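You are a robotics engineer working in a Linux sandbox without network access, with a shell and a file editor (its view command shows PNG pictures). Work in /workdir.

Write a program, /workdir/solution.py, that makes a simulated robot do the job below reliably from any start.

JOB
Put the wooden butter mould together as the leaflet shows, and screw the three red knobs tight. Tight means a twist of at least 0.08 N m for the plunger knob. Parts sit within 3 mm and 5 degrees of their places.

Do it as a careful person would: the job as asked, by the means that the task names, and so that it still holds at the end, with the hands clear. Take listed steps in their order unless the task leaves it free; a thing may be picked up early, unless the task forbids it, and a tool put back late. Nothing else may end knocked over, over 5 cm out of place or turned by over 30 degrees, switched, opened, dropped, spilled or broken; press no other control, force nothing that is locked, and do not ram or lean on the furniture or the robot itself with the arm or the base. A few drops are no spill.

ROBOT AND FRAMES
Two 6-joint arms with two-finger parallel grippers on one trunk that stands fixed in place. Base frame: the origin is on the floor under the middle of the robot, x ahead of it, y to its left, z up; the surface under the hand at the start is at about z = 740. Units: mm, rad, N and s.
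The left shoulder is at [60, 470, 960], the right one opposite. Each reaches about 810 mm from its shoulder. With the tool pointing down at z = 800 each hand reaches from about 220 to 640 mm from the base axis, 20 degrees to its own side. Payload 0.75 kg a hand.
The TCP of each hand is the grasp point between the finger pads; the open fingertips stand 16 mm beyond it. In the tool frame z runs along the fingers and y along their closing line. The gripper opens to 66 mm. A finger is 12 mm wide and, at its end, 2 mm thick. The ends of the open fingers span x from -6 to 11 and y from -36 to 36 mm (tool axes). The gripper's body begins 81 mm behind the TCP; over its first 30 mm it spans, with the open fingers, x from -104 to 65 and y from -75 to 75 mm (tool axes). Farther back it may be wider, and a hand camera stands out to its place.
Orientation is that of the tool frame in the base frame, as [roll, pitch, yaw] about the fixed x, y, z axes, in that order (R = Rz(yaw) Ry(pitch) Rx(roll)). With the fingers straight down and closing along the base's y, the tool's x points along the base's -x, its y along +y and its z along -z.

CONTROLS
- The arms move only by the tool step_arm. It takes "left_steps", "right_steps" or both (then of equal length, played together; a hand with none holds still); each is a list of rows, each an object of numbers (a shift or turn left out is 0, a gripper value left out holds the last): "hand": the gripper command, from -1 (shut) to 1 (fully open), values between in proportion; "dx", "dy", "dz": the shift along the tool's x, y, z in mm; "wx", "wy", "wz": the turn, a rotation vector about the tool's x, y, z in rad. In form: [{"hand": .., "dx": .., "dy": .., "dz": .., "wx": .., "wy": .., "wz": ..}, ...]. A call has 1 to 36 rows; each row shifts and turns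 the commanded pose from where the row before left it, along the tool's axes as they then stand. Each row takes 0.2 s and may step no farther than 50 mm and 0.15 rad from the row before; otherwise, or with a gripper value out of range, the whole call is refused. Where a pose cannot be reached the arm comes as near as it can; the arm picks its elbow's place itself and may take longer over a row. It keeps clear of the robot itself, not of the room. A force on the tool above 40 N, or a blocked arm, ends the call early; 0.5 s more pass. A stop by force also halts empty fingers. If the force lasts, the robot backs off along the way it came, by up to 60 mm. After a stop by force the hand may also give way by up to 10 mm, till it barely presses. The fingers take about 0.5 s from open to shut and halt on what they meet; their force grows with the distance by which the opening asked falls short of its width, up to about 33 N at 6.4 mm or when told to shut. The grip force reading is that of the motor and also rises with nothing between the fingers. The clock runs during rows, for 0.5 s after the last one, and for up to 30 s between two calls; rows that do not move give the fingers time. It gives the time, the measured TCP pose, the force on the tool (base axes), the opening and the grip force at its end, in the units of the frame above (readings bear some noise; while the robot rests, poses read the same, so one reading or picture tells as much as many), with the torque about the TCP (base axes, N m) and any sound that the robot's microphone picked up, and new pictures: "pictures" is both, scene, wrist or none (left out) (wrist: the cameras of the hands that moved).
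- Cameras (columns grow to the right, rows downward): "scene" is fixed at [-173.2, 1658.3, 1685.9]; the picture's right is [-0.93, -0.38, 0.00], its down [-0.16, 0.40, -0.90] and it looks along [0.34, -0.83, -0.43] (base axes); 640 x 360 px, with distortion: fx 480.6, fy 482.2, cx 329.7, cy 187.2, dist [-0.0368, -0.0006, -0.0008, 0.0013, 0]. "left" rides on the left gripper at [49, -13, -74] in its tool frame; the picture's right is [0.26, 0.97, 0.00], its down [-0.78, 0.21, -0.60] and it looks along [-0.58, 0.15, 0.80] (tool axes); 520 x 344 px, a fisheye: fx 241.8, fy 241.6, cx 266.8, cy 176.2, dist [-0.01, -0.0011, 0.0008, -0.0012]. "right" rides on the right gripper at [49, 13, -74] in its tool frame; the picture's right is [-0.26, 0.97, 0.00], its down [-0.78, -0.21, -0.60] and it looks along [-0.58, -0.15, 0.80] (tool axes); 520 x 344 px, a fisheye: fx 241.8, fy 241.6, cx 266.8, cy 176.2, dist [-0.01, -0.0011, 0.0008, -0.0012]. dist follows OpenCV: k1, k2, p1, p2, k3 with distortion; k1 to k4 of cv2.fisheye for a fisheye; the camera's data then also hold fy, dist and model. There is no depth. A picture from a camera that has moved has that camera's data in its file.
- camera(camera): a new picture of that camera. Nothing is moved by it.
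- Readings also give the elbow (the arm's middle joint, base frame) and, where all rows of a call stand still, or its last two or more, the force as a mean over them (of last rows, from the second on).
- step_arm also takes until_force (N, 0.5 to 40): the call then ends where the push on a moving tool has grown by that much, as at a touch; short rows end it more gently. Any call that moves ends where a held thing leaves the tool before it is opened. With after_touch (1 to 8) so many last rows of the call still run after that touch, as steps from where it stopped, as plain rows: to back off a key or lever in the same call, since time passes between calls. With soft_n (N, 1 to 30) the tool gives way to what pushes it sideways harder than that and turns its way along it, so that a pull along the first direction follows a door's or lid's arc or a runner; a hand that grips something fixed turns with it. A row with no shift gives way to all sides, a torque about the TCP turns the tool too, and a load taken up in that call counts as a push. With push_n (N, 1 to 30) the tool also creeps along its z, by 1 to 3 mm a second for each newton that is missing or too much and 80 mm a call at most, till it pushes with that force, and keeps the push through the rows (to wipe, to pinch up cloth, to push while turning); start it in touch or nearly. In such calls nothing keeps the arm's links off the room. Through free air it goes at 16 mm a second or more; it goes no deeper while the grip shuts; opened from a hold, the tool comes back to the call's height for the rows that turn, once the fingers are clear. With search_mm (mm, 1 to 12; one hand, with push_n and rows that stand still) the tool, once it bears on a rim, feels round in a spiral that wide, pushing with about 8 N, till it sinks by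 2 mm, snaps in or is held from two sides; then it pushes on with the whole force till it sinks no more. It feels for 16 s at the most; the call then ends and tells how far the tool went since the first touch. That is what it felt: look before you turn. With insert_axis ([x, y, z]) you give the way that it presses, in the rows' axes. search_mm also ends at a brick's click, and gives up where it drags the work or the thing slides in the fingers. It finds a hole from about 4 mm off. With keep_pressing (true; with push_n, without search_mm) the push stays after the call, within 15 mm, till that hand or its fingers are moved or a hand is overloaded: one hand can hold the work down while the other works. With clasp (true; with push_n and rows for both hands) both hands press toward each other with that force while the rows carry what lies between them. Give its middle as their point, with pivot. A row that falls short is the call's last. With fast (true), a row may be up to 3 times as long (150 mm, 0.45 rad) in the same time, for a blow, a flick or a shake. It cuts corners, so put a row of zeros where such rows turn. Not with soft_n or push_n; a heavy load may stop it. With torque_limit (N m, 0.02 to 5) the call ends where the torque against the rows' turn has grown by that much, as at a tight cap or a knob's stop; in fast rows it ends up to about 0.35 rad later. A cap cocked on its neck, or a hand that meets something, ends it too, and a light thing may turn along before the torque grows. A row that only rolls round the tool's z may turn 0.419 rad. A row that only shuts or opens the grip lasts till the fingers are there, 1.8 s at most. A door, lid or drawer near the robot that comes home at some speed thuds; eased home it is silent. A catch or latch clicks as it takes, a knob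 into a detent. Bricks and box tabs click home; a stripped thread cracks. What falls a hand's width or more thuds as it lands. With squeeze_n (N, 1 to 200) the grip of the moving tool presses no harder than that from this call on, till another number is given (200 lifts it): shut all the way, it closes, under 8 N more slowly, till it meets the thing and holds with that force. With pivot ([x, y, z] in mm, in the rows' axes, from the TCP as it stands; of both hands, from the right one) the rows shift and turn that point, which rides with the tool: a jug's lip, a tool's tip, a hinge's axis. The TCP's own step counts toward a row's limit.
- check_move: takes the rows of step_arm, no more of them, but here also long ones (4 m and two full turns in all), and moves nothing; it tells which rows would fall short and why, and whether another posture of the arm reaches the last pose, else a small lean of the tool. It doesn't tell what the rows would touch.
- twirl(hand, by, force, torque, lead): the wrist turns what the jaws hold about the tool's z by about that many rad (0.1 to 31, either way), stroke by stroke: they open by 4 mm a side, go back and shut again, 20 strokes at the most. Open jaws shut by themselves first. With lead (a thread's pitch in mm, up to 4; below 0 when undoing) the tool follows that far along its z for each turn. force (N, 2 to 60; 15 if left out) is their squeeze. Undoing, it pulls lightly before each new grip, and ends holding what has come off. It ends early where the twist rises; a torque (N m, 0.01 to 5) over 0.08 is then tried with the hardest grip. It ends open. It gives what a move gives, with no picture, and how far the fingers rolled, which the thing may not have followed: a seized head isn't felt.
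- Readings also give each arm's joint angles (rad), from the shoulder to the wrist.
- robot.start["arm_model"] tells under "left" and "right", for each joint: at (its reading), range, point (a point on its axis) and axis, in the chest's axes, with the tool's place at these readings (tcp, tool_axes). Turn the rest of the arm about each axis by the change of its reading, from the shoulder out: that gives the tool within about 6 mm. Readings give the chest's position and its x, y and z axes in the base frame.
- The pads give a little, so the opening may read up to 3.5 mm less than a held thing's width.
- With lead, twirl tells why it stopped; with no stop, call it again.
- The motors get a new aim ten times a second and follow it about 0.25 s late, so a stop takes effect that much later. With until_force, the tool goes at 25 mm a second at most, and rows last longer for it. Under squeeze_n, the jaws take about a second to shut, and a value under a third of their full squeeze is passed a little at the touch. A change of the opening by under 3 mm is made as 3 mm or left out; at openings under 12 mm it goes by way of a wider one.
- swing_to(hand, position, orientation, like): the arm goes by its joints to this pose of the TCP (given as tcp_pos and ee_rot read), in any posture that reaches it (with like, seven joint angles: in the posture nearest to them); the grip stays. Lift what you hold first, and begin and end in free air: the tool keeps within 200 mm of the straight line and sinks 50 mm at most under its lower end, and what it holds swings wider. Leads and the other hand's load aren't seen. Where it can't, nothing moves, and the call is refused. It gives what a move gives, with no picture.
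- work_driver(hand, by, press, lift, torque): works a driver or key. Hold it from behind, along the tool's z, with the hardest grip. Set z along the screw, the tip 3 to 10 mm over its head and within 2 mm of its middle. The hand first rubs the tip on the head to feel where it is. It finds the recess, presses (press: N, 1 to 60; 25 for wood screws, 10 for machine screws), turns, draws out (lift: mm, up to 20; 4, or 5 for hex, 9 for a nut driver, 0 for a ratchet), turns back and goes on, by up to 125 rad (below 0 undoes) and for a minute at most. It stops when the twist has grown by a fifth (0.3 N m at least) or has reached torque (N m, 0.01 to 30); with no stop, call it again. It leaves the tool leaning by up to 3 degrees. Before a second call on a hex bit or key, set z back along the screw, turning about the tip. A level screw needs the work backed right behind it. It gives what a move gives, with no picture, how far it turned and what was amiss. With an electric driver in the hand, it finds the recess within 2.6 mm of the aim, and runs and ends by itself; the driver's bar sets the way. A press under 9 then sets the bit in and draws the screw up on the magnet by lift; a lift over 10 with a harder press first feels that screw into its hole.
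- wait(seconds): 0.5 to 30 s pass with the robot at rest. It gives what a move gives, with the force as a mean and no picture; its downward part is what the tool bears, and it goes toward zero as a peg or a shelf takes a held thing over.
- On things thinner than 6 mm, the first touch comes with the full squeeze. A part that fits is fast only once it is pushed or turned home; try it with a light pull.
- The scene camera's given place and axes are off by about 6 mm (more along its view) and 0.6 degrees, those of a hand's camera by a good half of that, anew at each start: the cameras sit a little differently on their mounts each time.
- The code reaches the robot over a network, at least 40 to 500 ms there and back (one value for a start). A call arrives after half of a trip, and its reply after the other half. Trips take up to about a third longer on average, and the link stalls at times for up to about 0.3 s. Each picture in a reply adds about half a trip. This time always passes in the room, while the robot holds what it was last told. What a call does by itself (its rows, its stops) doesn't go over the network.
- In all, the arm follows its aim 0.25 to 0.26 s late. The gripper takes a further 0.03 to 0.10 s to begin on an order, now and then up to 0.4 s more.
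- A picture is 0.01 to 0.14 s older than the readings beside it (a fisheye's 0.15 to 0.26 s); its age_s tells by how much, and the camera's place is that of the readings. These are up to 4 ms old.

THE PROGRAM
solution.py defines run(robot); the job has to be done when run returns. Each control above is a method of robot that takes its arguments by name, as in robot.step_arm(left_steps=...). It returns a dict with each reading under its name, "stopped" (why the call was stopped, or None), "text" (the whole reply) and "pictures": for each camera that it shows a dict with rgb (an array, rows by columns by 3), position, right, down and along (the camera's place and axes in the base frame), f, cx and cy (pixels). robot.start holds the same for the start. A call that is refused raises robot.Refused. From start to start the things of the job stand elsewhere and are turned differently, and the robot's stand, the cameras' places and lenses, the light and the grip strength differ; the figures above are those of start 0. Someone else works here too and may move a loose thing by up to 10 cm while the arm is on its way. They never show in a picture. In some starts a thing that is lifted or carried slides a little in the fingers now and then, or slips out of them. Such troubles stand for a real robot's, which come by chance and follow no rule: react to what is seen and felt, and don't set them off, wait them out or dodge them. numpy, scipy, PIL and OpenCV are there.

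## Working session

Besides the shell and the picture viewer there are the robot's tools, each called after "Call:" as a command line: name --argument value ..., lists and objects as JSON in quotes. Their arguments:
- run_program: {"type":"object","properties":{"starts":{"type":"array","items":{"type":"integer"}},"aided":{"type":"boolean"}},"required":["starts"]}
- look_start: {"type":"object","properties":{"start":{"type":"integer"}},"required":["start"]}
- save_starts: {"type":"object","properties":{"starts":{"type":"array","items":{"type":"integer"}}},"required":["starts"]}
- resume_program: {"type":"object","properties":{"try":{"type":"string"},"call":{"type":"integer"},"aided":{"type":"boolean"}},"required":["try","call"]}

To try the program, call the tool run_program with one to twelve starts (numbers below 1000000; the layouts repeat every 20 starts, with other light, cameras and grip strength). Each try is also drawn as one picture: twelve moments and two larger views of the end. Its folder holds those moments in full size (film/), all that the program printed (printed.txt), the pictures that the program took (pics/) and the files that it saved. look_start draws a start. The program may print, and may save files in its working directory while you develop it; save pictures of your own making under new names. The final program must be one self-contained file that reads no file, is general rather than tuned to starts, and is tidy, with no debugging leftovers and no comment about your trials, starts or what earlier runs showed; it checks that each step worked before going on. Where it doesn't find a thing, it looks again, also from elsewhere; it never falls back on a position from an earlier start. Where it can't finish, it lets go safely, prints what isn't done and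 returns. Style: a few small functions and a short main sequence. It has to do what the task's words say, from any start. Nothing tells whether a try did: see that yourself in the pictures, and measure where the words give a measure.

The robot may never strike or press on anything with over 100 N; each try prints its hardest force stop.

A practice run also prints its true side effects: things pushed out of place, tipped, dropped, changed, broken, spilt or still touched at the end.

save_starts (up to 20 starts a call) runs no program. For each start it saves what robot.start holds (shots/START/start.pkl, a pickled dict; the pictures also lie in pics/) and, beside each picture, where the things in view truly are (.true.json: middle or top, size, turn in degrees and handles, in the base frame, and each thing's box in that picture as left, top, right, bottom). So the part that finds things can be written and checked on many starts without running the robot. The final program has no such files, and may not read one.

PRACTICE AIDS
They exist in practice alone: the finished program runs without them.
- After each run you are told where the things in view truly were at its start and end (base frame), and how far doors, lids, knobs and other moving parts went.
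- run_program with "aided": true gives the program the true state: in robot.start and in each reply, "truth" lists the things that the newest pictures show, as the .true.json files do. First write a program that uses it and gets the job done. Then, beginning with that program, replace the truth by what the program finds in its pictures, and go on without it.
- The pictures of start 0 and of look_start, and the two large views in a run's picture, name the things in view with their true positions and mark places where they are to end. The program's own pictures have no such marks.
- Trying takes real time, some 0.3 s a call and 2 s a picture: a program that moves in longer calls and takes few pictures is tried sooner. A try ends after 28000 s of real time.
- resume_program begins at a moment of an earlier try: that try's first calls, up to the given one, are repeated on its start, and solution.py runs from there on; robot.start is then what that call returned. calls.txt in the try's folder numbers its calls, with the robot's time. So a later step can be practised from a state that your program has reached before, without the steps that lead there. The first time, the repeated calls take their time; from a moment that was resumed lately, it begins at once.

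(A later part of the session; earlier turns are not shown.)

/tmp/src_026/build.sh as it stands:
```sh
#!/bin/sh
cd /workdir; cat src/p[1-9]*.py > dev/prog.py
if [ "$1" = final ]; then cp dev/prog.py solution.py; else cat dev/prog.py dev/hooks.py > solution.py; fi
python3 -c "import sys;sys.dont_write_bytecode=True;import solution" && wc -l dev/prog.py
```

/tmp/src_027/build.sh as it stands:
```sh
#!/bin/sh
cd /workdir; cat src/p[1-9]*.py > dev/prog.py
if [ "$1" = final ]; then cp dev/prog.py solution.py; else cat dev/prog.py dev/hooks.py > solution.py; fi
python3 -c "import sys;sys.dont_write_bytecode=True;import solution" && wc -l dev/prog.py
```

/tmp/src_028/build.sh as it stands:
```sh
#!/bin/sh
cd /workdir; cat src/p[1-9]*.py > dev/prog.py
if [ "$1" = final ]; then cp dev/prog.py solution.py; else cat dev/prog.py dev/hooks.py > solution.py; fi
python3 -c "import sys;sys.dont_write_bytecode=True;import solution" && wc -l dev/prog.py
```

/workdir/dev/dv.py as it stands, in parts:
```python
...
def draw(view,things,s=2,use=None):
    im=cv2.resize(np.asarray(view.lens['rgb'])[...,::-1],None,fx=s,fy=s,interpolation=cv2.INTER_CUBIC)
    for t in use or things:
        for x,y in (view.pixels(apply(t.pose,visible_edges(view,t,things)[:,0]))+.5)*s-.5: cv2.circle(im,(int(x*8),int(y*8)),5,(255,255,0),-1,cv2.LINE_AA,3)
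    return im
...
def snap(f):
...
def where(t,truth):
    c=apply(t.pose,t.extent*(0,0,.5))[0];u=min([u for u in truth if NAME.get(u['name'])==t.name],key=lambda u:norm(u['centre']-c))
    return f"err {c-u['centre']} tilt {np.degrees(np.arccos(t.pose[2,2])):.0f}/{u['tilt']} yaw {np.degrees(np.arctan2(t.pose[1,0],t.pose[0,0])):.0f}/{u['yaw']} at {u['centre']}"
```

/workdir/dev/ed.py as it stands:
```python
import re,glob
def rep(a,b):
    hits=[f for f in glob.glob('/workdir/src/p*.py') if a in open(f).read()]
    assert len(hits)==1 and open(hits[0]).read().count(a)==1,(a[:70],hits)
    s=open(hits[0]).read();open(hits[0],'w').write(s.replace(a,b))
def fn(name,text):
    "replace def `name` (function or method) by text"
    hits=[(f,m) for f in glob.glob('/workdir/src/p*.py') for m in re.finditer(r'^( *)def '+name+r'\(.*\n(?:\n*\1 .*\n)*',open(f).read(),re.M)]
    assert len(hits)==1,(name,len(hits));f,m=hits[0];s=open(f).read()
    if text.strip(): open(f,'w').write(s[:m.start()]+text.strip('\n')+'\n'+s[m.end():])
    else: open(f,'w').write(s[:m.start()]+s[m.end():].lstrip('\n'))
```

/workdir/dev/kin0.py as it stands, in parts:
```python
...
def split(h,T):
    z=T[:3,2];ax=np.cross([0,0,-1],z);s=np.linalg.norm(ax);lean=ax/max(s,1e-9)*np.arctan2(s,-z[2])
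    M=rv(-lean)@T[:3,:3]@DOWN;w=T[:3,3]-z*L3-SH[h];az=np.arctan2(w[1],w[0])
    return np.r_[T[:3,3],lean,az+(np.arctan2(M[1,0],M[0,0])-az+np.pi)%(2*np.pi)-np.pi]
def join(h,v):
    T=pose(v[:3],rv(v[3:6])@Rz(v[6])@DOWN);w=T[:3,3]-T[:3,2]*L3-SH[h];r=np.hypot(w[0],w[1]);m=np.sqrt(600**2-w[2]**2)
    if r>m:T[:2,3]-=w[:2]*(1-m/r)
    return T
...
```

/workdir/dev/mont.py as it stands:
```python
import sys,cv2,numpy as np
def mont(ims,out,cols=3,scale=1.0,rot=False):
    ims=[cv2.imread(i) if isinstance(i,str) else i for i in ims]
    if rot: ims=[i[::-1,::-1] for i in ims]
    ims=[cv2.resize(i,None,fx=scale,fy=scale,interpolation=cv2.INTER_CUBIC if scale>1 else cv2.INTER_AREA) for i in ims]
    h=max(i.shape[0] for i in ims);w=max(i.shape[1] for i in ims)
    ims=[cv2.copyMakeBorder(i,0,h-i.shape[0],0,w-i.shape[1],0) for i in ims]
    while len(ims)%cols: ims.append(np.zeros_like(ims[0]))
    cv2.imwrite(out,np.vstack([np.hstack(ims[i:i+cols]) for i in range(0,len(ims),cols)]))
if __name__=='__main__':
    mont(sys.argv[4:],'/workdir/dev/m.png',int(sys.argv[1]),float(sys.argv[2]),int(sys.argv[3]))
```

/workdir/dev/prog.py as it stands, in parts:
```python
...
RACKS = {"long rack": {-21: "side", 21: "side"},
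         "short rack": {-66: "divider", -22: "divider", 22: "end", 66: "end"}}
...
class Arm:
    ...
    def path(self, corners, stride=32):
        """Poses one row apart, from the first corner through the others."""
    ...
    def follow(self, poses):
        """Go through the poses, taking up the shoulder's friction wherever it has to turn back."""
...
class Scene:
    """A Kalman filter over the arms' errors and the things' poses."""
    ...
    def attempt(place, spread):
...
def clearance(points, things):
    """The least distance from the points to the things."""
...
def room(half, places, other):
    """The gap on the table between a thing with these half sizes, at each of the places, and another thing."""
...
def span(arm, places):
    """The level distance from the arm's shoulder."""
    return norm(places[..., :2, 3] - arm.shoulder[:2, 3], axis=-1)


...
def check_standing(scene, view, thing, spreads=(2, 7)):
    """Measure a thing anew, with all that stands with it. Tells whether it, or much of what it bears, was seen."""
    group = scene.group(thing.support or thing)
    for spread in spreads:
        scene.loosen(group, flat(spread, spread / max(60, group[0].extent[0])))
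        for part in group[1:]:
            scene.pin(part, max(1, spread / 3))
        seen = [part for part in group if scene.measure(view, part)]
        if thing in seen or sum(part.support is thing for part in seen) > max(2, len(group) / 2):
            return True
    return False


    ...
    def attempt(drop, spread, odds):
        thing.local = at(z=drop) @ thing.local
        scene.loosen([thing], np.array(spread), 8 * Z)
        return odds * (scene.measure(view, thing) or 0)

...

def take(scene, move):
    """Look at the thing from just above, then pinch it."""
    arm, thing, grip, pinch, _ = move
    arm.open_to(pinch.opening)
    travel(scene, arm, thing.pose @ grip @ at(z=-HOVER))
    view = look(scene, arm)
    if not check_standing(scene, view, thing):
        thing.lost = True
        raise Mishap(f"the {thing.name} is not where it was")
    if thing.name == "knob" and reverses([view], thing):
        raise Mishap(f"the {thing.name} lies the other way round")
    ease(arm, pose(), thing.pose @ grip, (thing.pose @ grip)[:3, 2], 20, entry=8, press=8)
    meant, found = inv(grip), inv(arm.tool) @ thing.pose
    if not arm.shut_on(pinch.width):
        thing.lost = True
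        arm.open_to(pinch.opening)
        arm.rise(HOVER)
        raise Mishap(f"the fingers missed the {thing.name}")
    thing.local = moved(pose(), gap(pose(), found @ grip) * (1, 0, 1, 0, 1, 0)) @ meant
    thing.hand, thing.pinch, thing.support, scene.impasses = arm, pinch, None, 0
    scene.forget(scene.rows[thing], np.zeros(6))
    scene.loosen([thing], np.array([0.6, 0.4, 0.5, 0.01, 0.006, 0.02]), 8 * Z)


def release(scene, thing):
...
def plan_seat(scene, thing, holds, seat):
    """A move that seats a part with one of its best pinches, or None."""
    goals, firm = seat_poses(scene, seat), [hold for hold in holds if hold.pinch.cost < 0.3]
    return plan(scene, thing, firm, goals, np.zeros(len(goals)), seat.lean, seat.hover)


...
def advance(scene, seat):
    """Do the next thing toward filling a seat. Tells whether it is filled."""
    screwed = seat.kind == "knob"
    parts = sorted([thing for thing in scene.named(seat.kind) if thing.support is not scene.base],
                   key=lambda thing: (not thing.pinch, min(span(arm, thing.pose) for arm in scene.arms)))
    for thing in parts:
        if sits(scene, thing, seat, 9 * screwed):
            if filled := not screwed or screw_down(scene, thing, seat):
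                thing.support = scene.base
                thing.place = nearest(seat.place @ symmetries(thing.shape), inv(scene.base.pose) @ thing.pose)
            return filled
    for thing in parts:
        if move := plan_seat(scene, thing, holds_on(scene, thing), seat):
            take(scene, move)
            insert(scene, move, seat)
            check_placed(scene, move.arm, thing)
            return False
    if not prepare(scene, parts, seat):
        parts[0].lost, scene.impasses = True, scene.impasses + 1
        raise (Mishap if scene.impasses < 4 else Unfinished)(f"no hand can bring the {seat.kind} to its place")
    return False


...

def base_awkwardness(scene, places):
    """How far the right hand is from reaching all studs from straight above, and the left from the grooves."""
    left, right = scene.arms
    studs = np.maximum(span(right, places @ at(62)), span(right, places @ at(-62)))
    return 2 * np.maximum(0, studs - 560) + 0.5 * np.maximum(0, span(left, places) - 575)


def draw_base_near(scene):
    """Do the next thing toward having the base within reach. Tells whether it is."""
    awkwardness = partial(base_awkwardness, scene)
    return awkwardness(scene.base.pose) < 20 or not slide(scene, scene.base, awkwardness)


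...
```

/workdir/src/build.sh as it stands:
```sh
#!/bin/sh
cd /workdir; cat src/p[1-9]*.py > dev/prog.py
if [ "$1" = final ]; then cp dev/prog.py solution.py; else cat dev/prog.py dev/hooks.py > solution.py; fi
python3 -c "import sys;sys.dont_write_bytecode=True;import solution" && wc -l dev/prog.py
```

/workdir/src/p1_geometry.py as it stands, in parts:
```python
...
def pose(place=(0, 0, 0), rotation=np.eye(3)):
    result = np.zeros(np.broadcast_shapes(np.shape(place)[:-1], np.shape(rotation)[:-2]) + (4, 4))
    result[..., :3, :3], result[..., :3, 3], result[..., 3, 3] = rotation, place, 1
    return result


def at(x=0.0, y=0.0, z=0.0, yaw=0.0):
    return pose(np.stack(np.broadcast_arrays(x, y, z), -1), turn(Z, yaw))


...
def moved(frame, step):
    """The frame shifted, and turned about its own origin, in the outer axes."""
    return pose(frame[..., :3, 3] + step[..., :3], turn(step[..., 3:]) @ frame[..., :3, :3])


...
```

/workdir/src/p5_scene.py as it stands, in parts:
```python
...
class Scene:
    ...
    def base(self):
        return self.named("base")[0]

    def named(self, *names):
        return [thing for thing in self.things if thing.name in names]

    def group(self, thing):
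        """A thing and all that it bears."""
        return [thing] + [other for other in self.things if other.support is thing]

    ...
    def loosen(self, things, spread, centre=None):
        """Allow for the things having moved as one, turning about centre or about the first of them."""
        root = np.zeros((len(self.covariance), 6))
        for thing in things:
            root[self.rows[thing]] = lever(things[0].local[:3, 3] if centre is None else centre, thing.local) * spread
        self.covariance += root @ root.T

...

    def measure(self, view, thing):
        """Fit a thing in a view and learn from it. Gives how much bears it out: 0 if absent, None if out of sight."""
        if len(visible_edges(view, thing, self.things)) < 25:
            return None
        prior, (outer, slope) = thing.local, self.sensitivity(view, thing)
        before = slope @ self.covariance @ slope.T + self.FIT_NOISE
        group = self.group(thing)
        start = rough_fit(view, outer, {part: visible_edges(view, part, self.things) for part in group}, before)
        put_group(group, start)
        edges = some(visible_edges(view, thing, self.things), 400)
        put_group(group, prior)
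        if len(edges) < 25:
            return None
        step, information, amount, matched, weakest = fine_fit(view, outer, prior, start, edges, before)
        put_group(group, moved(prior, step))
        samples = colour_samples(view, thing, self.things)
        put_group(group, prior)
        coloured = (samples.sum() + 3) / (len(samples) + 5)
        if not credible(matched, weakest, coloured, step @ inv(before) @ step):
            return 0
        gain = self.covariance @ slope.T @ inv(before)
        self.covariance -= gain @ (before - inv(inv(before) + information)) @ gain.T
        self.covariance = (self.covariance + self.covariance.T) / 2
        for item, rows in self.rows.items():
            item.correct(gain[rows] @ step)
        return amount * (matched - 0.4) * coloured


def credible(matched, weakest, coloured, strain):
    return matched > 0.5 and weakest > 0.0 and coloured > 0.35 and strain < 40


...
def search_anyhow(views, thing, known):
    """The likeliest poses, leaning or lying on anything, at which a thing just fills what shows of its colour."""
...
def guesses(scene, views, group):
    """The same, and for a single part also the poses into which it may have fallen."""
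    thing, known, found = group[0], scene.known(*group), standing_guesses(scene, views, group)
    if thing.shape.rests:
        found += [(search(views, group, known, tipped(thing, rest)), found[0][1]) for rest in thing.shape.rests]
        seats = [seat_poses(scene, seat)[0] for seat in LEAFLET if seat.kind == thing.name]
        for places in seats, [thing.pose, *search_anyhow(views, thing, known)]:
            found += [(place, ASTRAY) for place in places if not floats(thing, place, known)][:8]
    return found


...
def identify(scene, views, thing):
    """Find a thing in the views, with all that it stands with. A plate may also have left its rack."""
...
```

```bash
cd /workdir/src; PYTHONPATH=../dev python3 - <<'E'
from ed import *
rep("weakest > 0.0 and","weakest > 0.3 and")
rep('''        for places in seats, [thing.pose, *search_anyhow(views, thing, known)]:
''','''        on_twin = search_anyhow(views, thing, [other for other in known if other.name != thing.name])[:3]
        for places in seats, on_twin, [thing.pose, *search_anyhow(views, thing, known)]:
''')
rep('''def take(scene, move):
    """Look at''','''def unjam(scene, thing):
    """Raise a held plate that leans in a rack's groove, or it would jam there and take the rack along."""
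    if 0.85 < thing.pose[2, 2] < 0.99 and clearance(thing.pose[:3, 3], scene.named(*RACKS)) < 0:
        raised = moved(thing.pose, np.r_[0, 0, 0, 0.6 * np.cross(thing.pose[:3, 2], Z)])
        thing.hand.follow(thing.hand.path([thing.hand.tool, raised @ inv(thing.local)], 5))


def take(scene, move):
    """Look at''')
rep('''    scene.loosen([thing], np.array([0.6, 0.4, 0.5, 0.01, 0.006, 0.02]), 8 * Z)
''','''    scene.loosen([thing], np.array([0.6, 0.4, 0.5, 0.01, 0.006, 0.02]), 8 * Z)
    unjam(scene, thing)
''')
fn('base_awkwardness','''def base_awkwardness(scene, places):
    """How far the studs are beyond the right hand's upright reach, the grooves beyond the left's, and the trunk near."""
    left, right = scene.arms
    studs = np.maximum(span(right, places @ at(62)), span(right, places @ at(-62)))
    faults = studs - 560, span(left, places) - 575, 14 - room(scene.base.extent, places, scene.fixtures[0])
    return np.tensordot((2, 0.5, 3), np.maximum(0, faults), 1)
''')
rep('''    for thing in parts:
        if move := plan_seat(''','''    if scene.group(scene.base) == [scene.base] and not draw_base_near(scene):
        return False
    for thing in parts:
        if move := plan_seat(''')
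E
cat p1_geometry.py | sed -n 20,91p; ./build.sh; awk 'length>120{print FILENAME": "FNR}' *.py
```

```text
TABLE = 740.0
X, Y, Z = np.eye(3)
RANDOM = np.random.default_rng(0)


class Mishap(Exception):
    """A move or a check went wrong; the step can be tried again."""


class Unfinished(Exception):
    """The job cannot be brought to its end."""


# ---------------------------------------------------------------------------------------------
# Poses are 4 x 4 matrices; a step is a shift and a rotation vector. Most helpers take stacks.

def unit(vectors):
    return vectors / np.maximum(norm(vectors, axis=-1, keepdims=True), 1e-12)


def turn(axis, angle=1.0):
    vectors = np.multiply.outer(angle, axis)
    return Rotation.from_rotvec(vectors.reshape(-1, 3)).as_matrix().reshape(*vectors.shape, 3)


def pose(place=(0, 0, 0), rotation=np.eye(3)):
    result = np.zeros(np.broadcast_shapes(np.shape(place)[:-1], np.shape(rotation)[:-2]) + (4, 4))
    result[..., :3, :3], result[..., :3, 3], result[..., 3, 3] = rotation, place, 1
    return result


def at(x=0.0, y=0.0, z=0.0, yaw=0.0):
    return pose(np.stack(np.broadcast_arrays(x, y, z), -1), turn(Z, yaw))


def apply(frame, points):
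    return points @ np.swapaxes(frame[..., :3, :3], -1, -2) + frame[..., None, :3, 3]


def moved(frame, step):
    """The frame shifted, and turned about its own origin, in the outer axes."""
    return pose(frame[..., :3, 3] + step[..., :3], turn(step[..., 3:]) @ frame[..., :3, :3])


def gap(start, end):
    """The step that moves start to end."""
    rotation = Rotation.from_matrix(end[..., :3, :3] @ np.swapaxes(start[..., :3, :3], -1, -2))
    return np.concatenate([end[..., :3, 3] - start[..., :3, 3], rotation.as_rotvec()], -1)


def lever(centre, frame):
    """The matrix that makes a frame's own step of a step about centre."""
    result = np.eye(6)
    result[:3, 3:] = np.cross(np.eye(3), frame[:3, 3] - centre).T
    return result


def tilt(tool):
    """How far a tool leans from pointing straight down."""
    return np.arccos(np.clip(-tool[..., 2, 2], -1, 1))


def flat(shift, yaw):
    """The spread of a step on a level surface."""
    return np.array([shift, shift, 0, 0, 0, yaw])


def grid(*axes):
    return np.stack(np.meshgrid(*axes, indexing="ij"), -1).reshape(-1, len(axes)).astype(float)


1795 dev/prog.py
p8_job.py: 238
```

```bash
cd /workdir/src; PYTHONPATH=../dev python3 - <<'E'
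from ed import *
rep("How far the studs are beyond the right hand's upright reach, the grooves beyond the left's, and the trunk near.","How far the studs are out of the right hand's upright reach and the grooves out of the left's, or the trunk near.")
rep("How far the studs are out of the right hand's upright reach and the grooves out of the left's, or the trunk near.","How far the studs are out of the right hand's reach, the grooves out of the left's, and the trunk too near.")
E
./build.sh; awk 'length>120{print FILENAME": "FNR}' *.py; cd ../dev; cat fk.sh; ls ../runs/030_*/snap_*_id_*.pkl | wc -l; (time ./fk.sh {0..19}) 2>&1 | cut -c1-160 | tail -30
```

```text
1795 dev/prog.py
#!/bin/bash
cd /workdir/dev; printf '%s\n' "$@" | xargs -P2 -n2 python3 fake.py 2>/tmp/fk.err | sort -n > /tmp/fk.out; head -20 /tmp/fk.err | cut -c1-150
echo clean: $(grep -v '!' /tmp/fk.out | grep -c 'OK$') of $(wc -l < /tmp/fk.out); grep -E '!|FAIL' /tmp/fk.out | cut -c1-${W:-330} | head -14
65
clean: 20 of 20

real	3m10.087s
user	5m56.611s
sys	0m0.914s
```

```bash
cd /workdir/dev; cat > i6.py <<'E'
"identify offline on snapshots, terse"
from dv import *
for f in sys.argv[1:]:
    s,v,t,tr=snap(f);t0=time.time();r=identify(s,v,t)
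    print(f[-36:].split('start')[-1],len(v),r,round(time.time()-t0),where(t,tr).split(' at ')[0],flush=True)
E
ls ../runs/030_*/snap_*_id_*.pkl | grep -v -E '911/snap_0(772|872|890|990)' | xargs -P2 -n4 python3 i6.py > /tmp/i6.out 2>&1; sort /tmp/i6.out | sed 's/snap_//; s/.pkl//; s/_id_/ /' | cut -c1-120
```

```text
             ~~~~^^^
        ~~~~^^^^^^^^
    a=U(open(f,'rb')).load();s=a[0];s.__dict__.setdefault("impasses",0)
    s,v,t,tr=snap(f);t0=time.time();r=identify(s,v,t)
  File "/workdir/dev/dv.py", line 21, in snap
  File "/workdir/dev/i6.py", line 4, in <module>
  return f"err {c-u['centre']} tilt {np.degrees(np.arccos(t.pose[2,2])):.0f}/{u['tilt']} yaw {np.degrees(np.arctan2(t.po
/workdir/dev/dv.py:29: RuntimeWarning: invalid value encountered in arccos
21/0106 knob 3 True 8 err [ 0.81  0.54 -0.  ] tilt 0/0 yaw 4/147.0
21/0181 base 3 True 0 err [-0.84 -0.05  0.5 ] tilt 0/0 yaw -0/-1.0
21/0663 yoke 3 True 9 err [-0.66  1.46 -0.1 ] tilt 0/0 yaw -73/-73.0
24/0110 base 3 True 0 err [-2.52 -3.82  0.5 ] tilt 0/0 yaw 164/-15.0
24/0300 side 3 True 10 err [-0.16 -4.78 -0.  ] tilt 0/0 yaw 180/0.0
24/0363 side 3 True 9 err [-1.09 -3.87 -0.37] tilt 0/0 yaw 179/-1.0
24/0426 side 3 True 10 err [-0.98 -3.35  0.  ] tilt 0/0 yaw -0/0.0
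24/0489 side 3 True 10 err [-0.22 -4.35 -0.  ] tilt 0/0 yaw -0/0.0
24/0552 side 3 True 9 err [-0.51 -4.09 -0.  ] tilt 0/0 yaw 179/0.0
24/0618 side 3 True 9 err [ 0.11 -3.85  0.  ] tilt 0/0 yaw 150/-30.0
24/0682 side 3 True 10 err [-1.13 -3.95  0.  ] tilt 0/0 yaw 180/0.0
24/0745 side 3 True 9 err [-0.42 -4.67  0.  ] tilt 0/0 yaw -1/0.0
25/0146 base 3 True 0 err [-0.92 -1.89  0.5 ] tilt 0/0 yaw -167/-167.0
25/0681 yoke 3 True 9 err [ 1.94 -3.02 -0.1 ] tilt 0/0 yaw 105/-75.0
26/0138 base 3 True 0 err [ 4.49 -0.73  0.5 ] tilt 0/0 yaw -173/7.0
26/0671 yoke 3 True 9 err [ 5.12 -1.85 -0.1 ] tilt 0/0 yaw 90/91.0
28/0220 base 3 True 0 err [ 4.52 -3.23  0.5 ] tilt 0/0 yaw 87/87.0
28/0262 base 3 True 0 err [ 4.2  -2.86  0.5 ] tilt 0/0 yaw 87/87.0
28/1112 knob 3 True 8 err [ 5.07 -2.86  0.21] tilt 0/0 yaw 155/39.0
34/0106 knob 3 True 8 err [ 1.77  0.16 -1.68] tilt 1/0 yaw -179/-90.0
34/0181 base 3 True 0 err [1.07 1.01 0.5 ] tilt 0/0 yaw -4/176.0
34/0664 yoke 3 True 9 err [ 1.05  0.88 -0.1 ] tilt 0/0 yaw -2/-2.0
34/0728 base 3 True 5 err [ 1.54 -0.22  0.5 ] tilt 0/0 yaw -4/176.0
34/0750 yoke 3 True 9 err [1.8  1.01 0.35] tilt 0/0 yaw -0/0.0
35/0110 plunger 3 True 9 err [-0.06  1.79 -0.5 ] tilt 0/0 yaw 140/-40.0
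35/0205 base 3 True 0 err [ 0.44 -0.59  0.5 ] tilt 0/0 yaw -91/-91.0
35/0741 yoke 3 True 9 err [ 0.16 -1.04 -0.58] tilt 1/0 yaw 82/-98.0
35/1159 knob 3 True 9 err [ 0.79 -1.44 -1.46] tilt 0/0 yaw 136/24.0
36/0190 base 3 True 0 err [2.02 2.53 0.5 ] tilt 0/0 yaw 94/-87.0
36/0687 yoke 3 True 9 err [2.13 4.02 0.13] tilt 2/0 yaw -93/-93.0
38/0224 base 3 True 0 err [ 2.33 -1.65  0.5 ] tilt 0/0 yaw 90/-90.0
38/0712 yoke 3 True 9 err [ 3.08 -0.86 -0.1 ] tilt 0/0 yaw -81/-81.0
38/0782 yoke 3 True 10 err [ 3.61 -0.21  0.64] tilt 10/10 yaw -90/-90.0
39/0110 plunger 3 True 7 err [-1.7   2.19 -0.5 ] tilt 0/0 yaw 139/-131.0
39/0212 base 3 True 0 err [-2.65  0.18  0.5 ] tilt 0/0 yaw 176/-4.0
39/0727 yoke 3 True 9 err [-2.61  1.76 -0.1 ] tilt nan/0 yaw -72/108.0
903/0110 plunger 3 True 9 err [-4.79  5.26 -0.5 ] tilt 0/0 yaw -151/29.0
903/0172 base 3 True 0 err [-0.02  1.13  0.5 ] tilt 0/0 yaw 71/71.0
903/0213 base 3 True 0 err [-0.19  0.7   0.5 ] tilt 0/0 yaw 71/71.0
903/0262 side 3 True 9 err [-4.8   2.37  0.36] tilt 0/0 yaw -90/-90.0
903/0353 side 3 True 9 err [-4.29  2.9   0.02] tilt 0/0 yaw 90/-90.0
903/0449 divider 3 True 9 err [0.56 0.79 0.2 ] tilt 90/90 yaw -103/-103.0
903/0498 divider 3 True 9 err [1.16 1.63 0.99] tilt 81/81 yaw 104/-76.0
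903/0520 end 3 True 11 err [1.02 2.29 0.89] tilt 18/19 yaw -76/-76.0
903/0569 divider 3 True 9 err [ 1.34  1.5  -0.14] tilt 90/90 yaw -150/-151.0
903/0618 divider 3 True 8 err [ 1.85  2.53 -0.12] tilt 90/90 yaw 169/-31.0
903/0742 end 3 True 8 err [ 3.31  2.19 -1.39] tilt 35/28 yaw 104/-76.0
903/0849 end 19 True 37 err [0.91 2.56 0.81] tilt 28/28 yaw 104/-76.0
903/0868 end 22 True 50 err [0.82 2.36 0.7 ] tilt 28/28 yaw 104/-76.0
903/0974 end 19 True 38 err [0.72 1.96 0.29] tilt 28/28 yaw 104/-76.0
911/0131 base 3 True 0 err [-5.9   0.49  0.5 ] tilt 0/0 yaw 6/-175.0
911/0182 side 3 True 7 err [-8.54  1.13  0.34] tilt 2/2 yaw -174/6.0
911/0265 side 3 True 7 err [ -8.03 -26.25  -0.14] tilt 180/0 yaw -90/-90.0
911/0356 divider 3 True 8 err [-4.72  2.33  0.58] tilt 90/90 yaw -93/-94.0
911/0403 divider 3 True 9 err [-6.61  1.83  0.32] tilt 6/0 yaw 90/-90.0
911/0516 divider 3 True 9 err [-5.33  0.5  -0.36] tilt 90/90 yaw -175/-1.0
911/0646 end 3 True 9 err [-6.09  1.78 -0.38] tilt 90/90 yaw 26/-154.0
911/0688 end 3 True 9 err [-5.14  3.09  0.13] tilt 18/19 yaw -91/-91.0
FileNotFoundError: [Errno 2] No such file or directory: '../runs/030_start24/0128 long'
Traceback (most recent call last):
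```

```bash
cd /workdir/dev; cat > i7.py <<'E'
"identify offline, listing each guess' outcome"
from dv import *
import prog
s,v,t,tr=snap(sys.argv[1])
cred=prog.credible;L=[]
def c2(*a): r=cred(*a);L.append((int(r),np.round(a,2)));return r
prog.credible=c2
bo=Scene.best_of
def b2(self,attempt,cases):
    def a2(*c):
        L.clear();r=attempt(*c)
        if sum(l[0] for l in L)>=1: print(round(r,1),where(t,tr).split(' at ')[0],' '.join(str(l[1][:3]) for l in L[:4]))
        return r
    return bo(self,a2,cases)
Scene.best_of=b2
for seed in range(int(sys.argv[2]) if len(sys.argv)>2 else 1):
    s,v,t,tr=snap(sys.argv[1]);print(identify(s,v,t),where(t,tr))
mont([draw(w,s.things,1,[t]) for w in v[-3:]],'m.png',3,1,True)
E
python3 i7.py ../runs/030_start911/snap_0265_id_side.pkl 2 | cut -c1-200
```

```text
0 err [-8.74  3.41 -2.49] tilt 0/0 yaw 90/-90.0 [0.6  0.46 0.92] [0.61 0.23 0.86] [0.65 0.57 0.97]
0 err [-17.53 -23.89 -29.89] tilt 90/0 yaw -90/-90.0 [0.58 0.47 0.6 ]
0 err [ -8.35 -38.04   3.33] tilt 175/0 yaw 91/-90.0 [0.57 0.14 0.81] [0.74 0.73 0.9 ] [0.5  0.16 0.9 ]
35.4 err [ -8.03 -26.25  -0.14] tilt 180/0 yaw -90/-90.0 [0.61 0.38 0.72] [0.73 0.73 0.83] [0.54 0.33 0.9 ]
True err [ -8.03 -26.25  -0.14] tilt 180/0 yaw -90/-90.0 at [501.0, 258.0, 776.0]
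0 err [-8.71  3.43 -2.49] tilt 0/0 yaw 90/-90.0 [0.6  0.46 0.92] [0.62 0.24 0.86] [0.65 0.57 0.97]
False err [-7.15  4.38 75.81] tilt 1/0 yaw -89/-90.0 at [501.0, 258.0, 776.0]
```

View /workdir/dev/m.png

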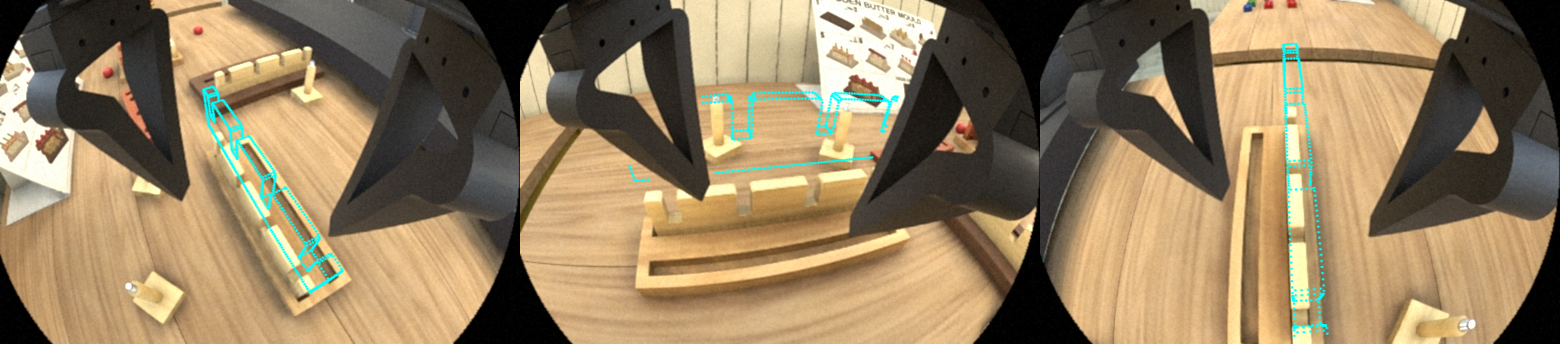

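```bash
cd /workdir/src; PYTHONPATH=../dev python3 - <<'E'
from ed import *
rep("def measure(self, view, thing):","def measure(self, view, thing, least=0.15):")
rep("if not credible(matched, weakest, coloured, step @ inv(before) @ step):","if not credible(matched, weakest - least, coloured, step @ inv(before) @ step):")
rep("def credible(matched, weakest, coloured, strain):\n    return matched > 0.5 and weakest > 0.3 and","def credible(matched, to_spare, coloured, strain):\n    return matched > 0.5 and to_spare > 0 and")
rep("seen = [part for part in group if scene.measure(view, part)]","seen = [part for part in group if scene.measure(view, part, 0.33 if part is thing else 0.15)]")
E
./build.sh; cd ../dev; grep -n "measure\|credible" hooks.py fake.py | cut -c1-200; python3 i7.py ../runs/030_start911/snap_0265_id_side.pkl 3 | cut -c1-200
```

```text
1795 dev/prog.py
hooks.py:48:_measure = Scene.measure
hooks.py:50:    _q[0] = None; p = thing.local; r = _measure(scene, view, thing, *a, **k)
hooks.py:53:Scene.measure = _m
hooks.py:54:_wrap('credible', after=lambda r, *a: _q.__setitem__(0, a))
fake.py:60:    prog.map_table=mt;prog.take=tk;prog.ease=low;prog.lead_for=lambda *a:np.zeros(6);Scene.measure=lambda *a:True;prog.View=lambda *a:None;Arm.picture=lambda s:None;prog.find_camera=lambda 
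69.9 err [-8.75  2.62 -2.82] tilt 0/0 yaw 90/-90.0 [0.6  0.31 0.92] [0.61 0.08 0.86] [0.65 0.42 0.98]
0 err [ 11.28 -14.4  -30.04] tilt 90/0 yaw -90/-90.0 [0.63 0.04 0.31] [0.65 0.11 0.88]
45.2 err [ -7.75 -58.71   0.11] tilt 0/0 yaw -90/-90.0 [0.53 0.14 0.66] [0.62 0.13 0.95] [0.61 0.28 0.99]
0 err [-10.26 -46.77   1.27] tilt 178/0 yaw 89/-90.0 [ 0.58 -0.02  0.82] [ 0.72 -0.12  0.86] [0.56 0.02 0.89]
34.4 err [ -8.29 -31.03   0.24] tilt 180/0 yaw -90/-90.0 [0.58 0.06 0.73] [0.74 0.59 0.85] [0.51 0.06 0.91]
True err [-8.75  2.62 -2.82] tilt 0/0 yaw 90/-90.0 at [501.0, 258.0, 776.0]
75.3 err [-8.85  2.59 -2.83] tilt 0/0 yaw -89/-90.0 [0.6  0.29 0.92] [0.63 0.09 0.87] [0.64 0.42 0.97]
0 err [ 9.96 51.87 20.08] tilt 56/0 yaw 28/6.0 [0.62 0.08 0.75] [0.36 0.2  0.96]
True err [-8.85  2.59 -2.83] tilt 0/0 yaw -89/-90.0 at [501.0, 258.0, 776.0]
71.2 err [-8.72  3.22 -2.58] tilt 0/0 yaw 90/-90.0 [0.6  0.29 0.92] [0.61 0.12 0.84] [0.65 0.43 0.97]
11.7 err [-43.91 -16.79 -29.84] tilt 90/0 yaw 90/-90.0 [0.73 0.18 0.6 ] [0.75 0.4  0.6 ]
0 err [31.8  78.76 23.57] tilt 93/0 yaw 103/6.0 [0.45 0.15 0.66] [0.7  0.15 0.95] [ 0.2  -0.05  0.04]
75.5 err [-8.93  3.62  0.05] tilt 0/0 yaw 90/-90.0 [0.65 0.37 0.93] [0.66 0.14 0.84] [0.64 0.42 0.97]
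74.1 err [-8.04  3.14  0.05] tilt 0/0 yaw -90/-90.0 [0.65 0.4  0.94] [0.66 0.14 0.86] [0.65 0.43 0.97]
39.3 err [-11.09   3.25  -0.34] tilt 175/0 yaw 90/-90.0 [0.61 0.36 0.91] [0.72 0.53 0.78] [0.54 0.21 0.83]
True err [-8.93  3.62  0.05] tilt 0/0 yaw 90/-90.0 at [501.0, 258.0, 776.0]
```

```bash
cd /workdir/src; PYTHONPATH=../dev python3 - <<'E'
from ed import *
rep("if not credible(matched, weakest - least, coloured, step @ inv(before) @ step):","if not credible(matched, weakest, coloured, step @ inv(before) @ step, least):")
rep("def credible(matched, to_spare, coloured, strain):\n    return matched > 0.5 and to_spare > 0 and","def credible(matched, weakest, coloured, strain, least):\n    return matched > 0.5 and weakest > least and")
E
./build.sh; cat ../dev/hooks.py | cut -c1-220; cat ../dev/replay.txt; rm -rf /tmp/src_031; cp -r /workdir/src /tmp/src_031; df -h /workdir | tail -1
```

```text
1795 dev/prog.py


# ---- development hooks (never part of the final program)
import pickle as _pk, time as _tm, traceback as _tb, sys as _sys
np.set_printoptions(precision=2, suppress=True, linewidth=200)
_F = None
def _say(*a):
    if _F: print(f"[{len(_R.log)-1} t{_R.time:.0f}]", *a, file=_F, flush=True)
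class _Rec:
    def __init__(s, robot):
        s.r = robot; s.start = robot.start; s.Refused = robot.Refused; s.time = 0; s.truth = []; s.old = []
        s.log = [('start', {}, s.start)]
        if robot.start['time'] > 0: _resume(s, open('/workdir/dev/replay.txt').read().strip())
    def __getattr__(s, name):
        def call(**kw):
            r = getattr(s.r, name)(**kw)
            s.log.append((name, kw, r)); s.time = r.get('time', s.time); s.last = r
            if r.get('truth'): s.truth = r['truth']
            odd = [l for l in r['text'].split('\n') if l and not l.startswith(('stops so', 'time', 'left_', 'right_', 'chest', 'head')) and 'joints allow' not in l]
            if odd and not kw.get('pictures') or r['stopped']: _say('   TEXT', name, r['stopped'], odd)
            return r
        return call
def _resume(rec, f):
    class U(_pk.Unpickler):
        def persistent_load(s, n): return rec if n == 'robot' else globals()[n]
    scene = U(open(f, 'rb')).load()[0]; rec.log *= int(f.split('snap_')[1][:4]) + 1; g = globals()
    for t in scene.things + scene.fixtures:
        n = Thing(t.name, t.local); t.__dict__ = {**n.__dict__, **t.__dict__, 'shape': n.shape, 'boxes': n.boxes, 'extent': n.extent}
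    Scene.__init__ = lambda s, robot: s.__dict__.update({'impasses': 0, **scene.__dict__})
    g['find_camera'] = g['survey'] = lambda *a: True; rec.start = {**rec.start, 'pictures': dict(left=0, right=0)}
    if n := sum(t.support is scene.base for t in scene.things): g['draw_base_near'] = g['survey']; g['_SKIP'] = n; del LEAFLET[:n]
_SKIP = 0
def _deg(g): return g * [1, 1, 1, 57.3, 57.3, 57.3]
def _wrap(name, before=None, after=None):
    f = globals()[name]
    def g(*a, **k):
        if before: _say(name, before(*a, **k))
        r = f(*a, **k)
        if after: after(r, *a, **k)
        return r
    globals()[name] = g
_q = [None]
def _overlay(scene, view):
    im = cv2.resize(np.asarray(view.lens['rgb'])[..., ::-1], None, fx=2, fy=2, interpolation=cv2.INTER_CUBIC)
    for t in scene.things:
        for x, y in (view.pixels(apply(t.pose, visible_edges(view, t, scene.things)[:, 0])) + .5) * 2 - .5: cv2.circle(im, (int(x * 8), int(y * 8)), 9, (0, 255, 0) if t.hand else (255, 255, 0), -1, cv2.LINE_AA, 3)
    im = im[::-1, ::-1].copy(); cv2.putText(im, str(len(_R.log) - 1), (10, 40), 0, 1.2, (255, 255, 255), 2); cv2.imwrite(f'ov_{len(_R.log)-1:04d}.jpg', im)
_measure = Scene.measure
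def _m(scene, view, thing, *a, **k):
    _q[0] = None; p = thing.local; r = _measure(scene, view, thing, *a, **k)
    if _q[0] and scene.table_colour and len(scene.fixtures) > 1: _say('     m', thing.name, bool(r), np.array(_q[0]), _deg(gap(p, thing.local)))
    return r
Scene.measure = _m
_wrap('credible', after=lambda r, *a: _q.__setitem__(0, a))
_wrap('check_standing', after=lambda r, scene, view, *a: _overlay(scene, view))
_wrap('check_held', after=lambda r, scene, view, *a: _overlay(scene, view))
_wrap('look', after=lambda view, scene, arm: (_overlay(scene, view), _say('  look', arm.name, [t.name for t in scene.things if t.lost])))
_wrap('take', lambda s, m: (m.thing.name, m.arm.name, m.thing.pose[:3, 3], 'tilt', round(57.3 * tilt(m.thing.pose @ m.grip)), 'goal', m.goal[:3, 3]),
      lambda r, s, m: _say('  took', m.arm.opening, _deg(gap(pose(), m.thing.local @ m.grip))))
_wrap('locate', lambda s, t: t.name, lambda r, s, t: _say('  located', t.name, _deg(gap(pose(), t.pose))))
_wrap('release', lambda s, t: t.name)
_wrap('sits', after=lambda r, s, t, seat, *a: norm(t.pose[:2, 3] - s.things[0].pose[:2, 3]) < 110 and _say('  sits', t.name, r, _deg(gap(seat.place, inv(s.named('base')[0].pose) @ t.pose)), _deg(gap(nearest(seat_poses(s,
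_wrap('map_table', after=lambda r, s, v: _say('map', [(t.name, t.pose[:2, 3].round().tolist()) for t in s.things + s.fixtures if not t.support], 'lost', [t.name for t in s.things if t.lost]))
class _P(_pk.Pickler):
    def persistent_id(s, o): return o.__name__ if isinstance(o, type) and globals().get(o.__name__) is o and o.__module__ == Scene.__module__ else 'robot' if isinstance(o, _Rec) else None
View.__getstate__ = lambda v: {k: x for k, x in v.__dict__.items() if k in ('arm', 'joints', 'lens', 'free')}
def _snap(tag, *a):
    if _F: _P(open(f'snap_{len(_R.log)-1:04d}_{tag}.pkl', 'wb')).dump((*a, _R.truth))
_wrap('identify', lambda s, v, t: (_snap('id_' + t.name, s, v, t), t.name)[1], lambda r, s, v, t: _say('  identified', r))
_wrap('advance', lambda s, seat: (_snap('adv', s, _SKIP + [x is seat for x in LEAFLET].index(True)), seat.kind)[1])
_wrap('tighten', after=lambda r, *a: _say('tight', r))
_tw = Arm.mean_twist
Arm.mean_twist = lambda arm, n: (lambda t: (_say('  twist', round(t, 3)), t)[1])(_tw(arm, n))
_ease, _creep, _cur = ease, Arm.creep, []
def ease(arm, tip, goal, *a, **k):
    _cur[:] = [tip, goal]; n = len(_R.log)
    try: r = _ease(arm, tip, goal, *a, **k); _say('  eased' if r < 2.2 else '  BLOCKED', round(r, 1), 'in', len(_R.log) - n, 'Fz', arm.bearing, _deg(gap(goal, arm.tool @ tip))); return r
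    finally: _cur.clear()
def _f(arm, tip, step, way):
    goal = _cur[1] if _cur else moved(arm.tool @ tip, step); _creep(arm, tip, step, way)
    _say('       l', _deg(gap(goal, arm.tool @ tip)), 'Fz', arm.bearing, 'lead', (1e3 * (inverse(inv(arm.shoulder) @ arm.aim) - arm.joints)).round())
Arm.creep = _f
_take, _dropped = take, set()
def take(scene, move):
    import os
    _take(scene, move)
    if 900 <= _K % 1000 < 1000 and move.pinch.lifts and move.thing not in _dropped:
        _dropped.add(move.thing); h = _G.uniform(55, 100); arm = move.arm
        if _G.random() < .3:
            c = crossing(scene, arm, at(z=30) @ move.goal @ move.grip); p = arm.path(c); h = c[0][2, 3] - arm.tool[2, 3]; arm.rise(h); arm.follow(p[:_G.integers(len(p)) + 1]); h = -h
        else: arm.rise(h)
        arm.open_to(min(66, move.pinch.width + 7)); arm.shut_on(0); arm.lose_aim(); raise Mishap(f'FORCED DROP {h:.0f}')
_K = int(__import__('os').getcwd().split('start')[-1]) if 'start' in __import__('os').getcwd() else 0
_G = np.random.default_rng(_K)
if 1900 <= _K < 2000:
    LEAFLET[:] = [s._replace() for s in LEAFLET[-3:] * 3]; _n = [0]
    def advance(scene, seat):
        knob = scene.named('knob')[_n[0] % 3]; _snap('adv', scene, 12); _dropped.update(t for t in scene.things if t is not knob)
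        if move := plan_seat(scene, knob, holds_on(scene, knob), seat):
            if knob in _dropped: _n[0] += 1; _dropped.clear(); print('RECOVERED'); return True
            take(scene, move)
        if not prepare(scene, [knob], seat):
            knob.lost, scene.impasses = True, scene.impasses + 1; print('IMPASSE')
            if scene.impasses > 3: _n[0] += 1; _dropped.clear(); scene.impasses = 0; return True
_persist = persist
def persist(scene, step):
    n = len(_R.log)
    def limited(scene):
        if len(_R.log) > n + 550: raise Unfinished('DEV LIMIT')
        return step(scene)
    _persist(scene, limited)
_run = run
def run(robot):
    global _R, _F
    _R = _Rec(robot); _F = open('trace.txt', 'w'); t0 = _tm.process_time(); _say(__import__('os').getcwd())
    globals()['print'] = lambda *a, **k: __import__('builtins').print(*a, **k) if k else (_say('PRINT', *a), None)[1]
    try: _run(_R); _say('END')
    except Exception: _say(_tb.format_exc())
    finally: _say('cpu', _tm.process_time() - t0); _pk.dump(_R.log, open('log.pkl', 'wb'))
/workdir/runs/021_start27/snap_0720_check_held.pkl
/dev/vda        252G  7.0G   75G   9% /
```

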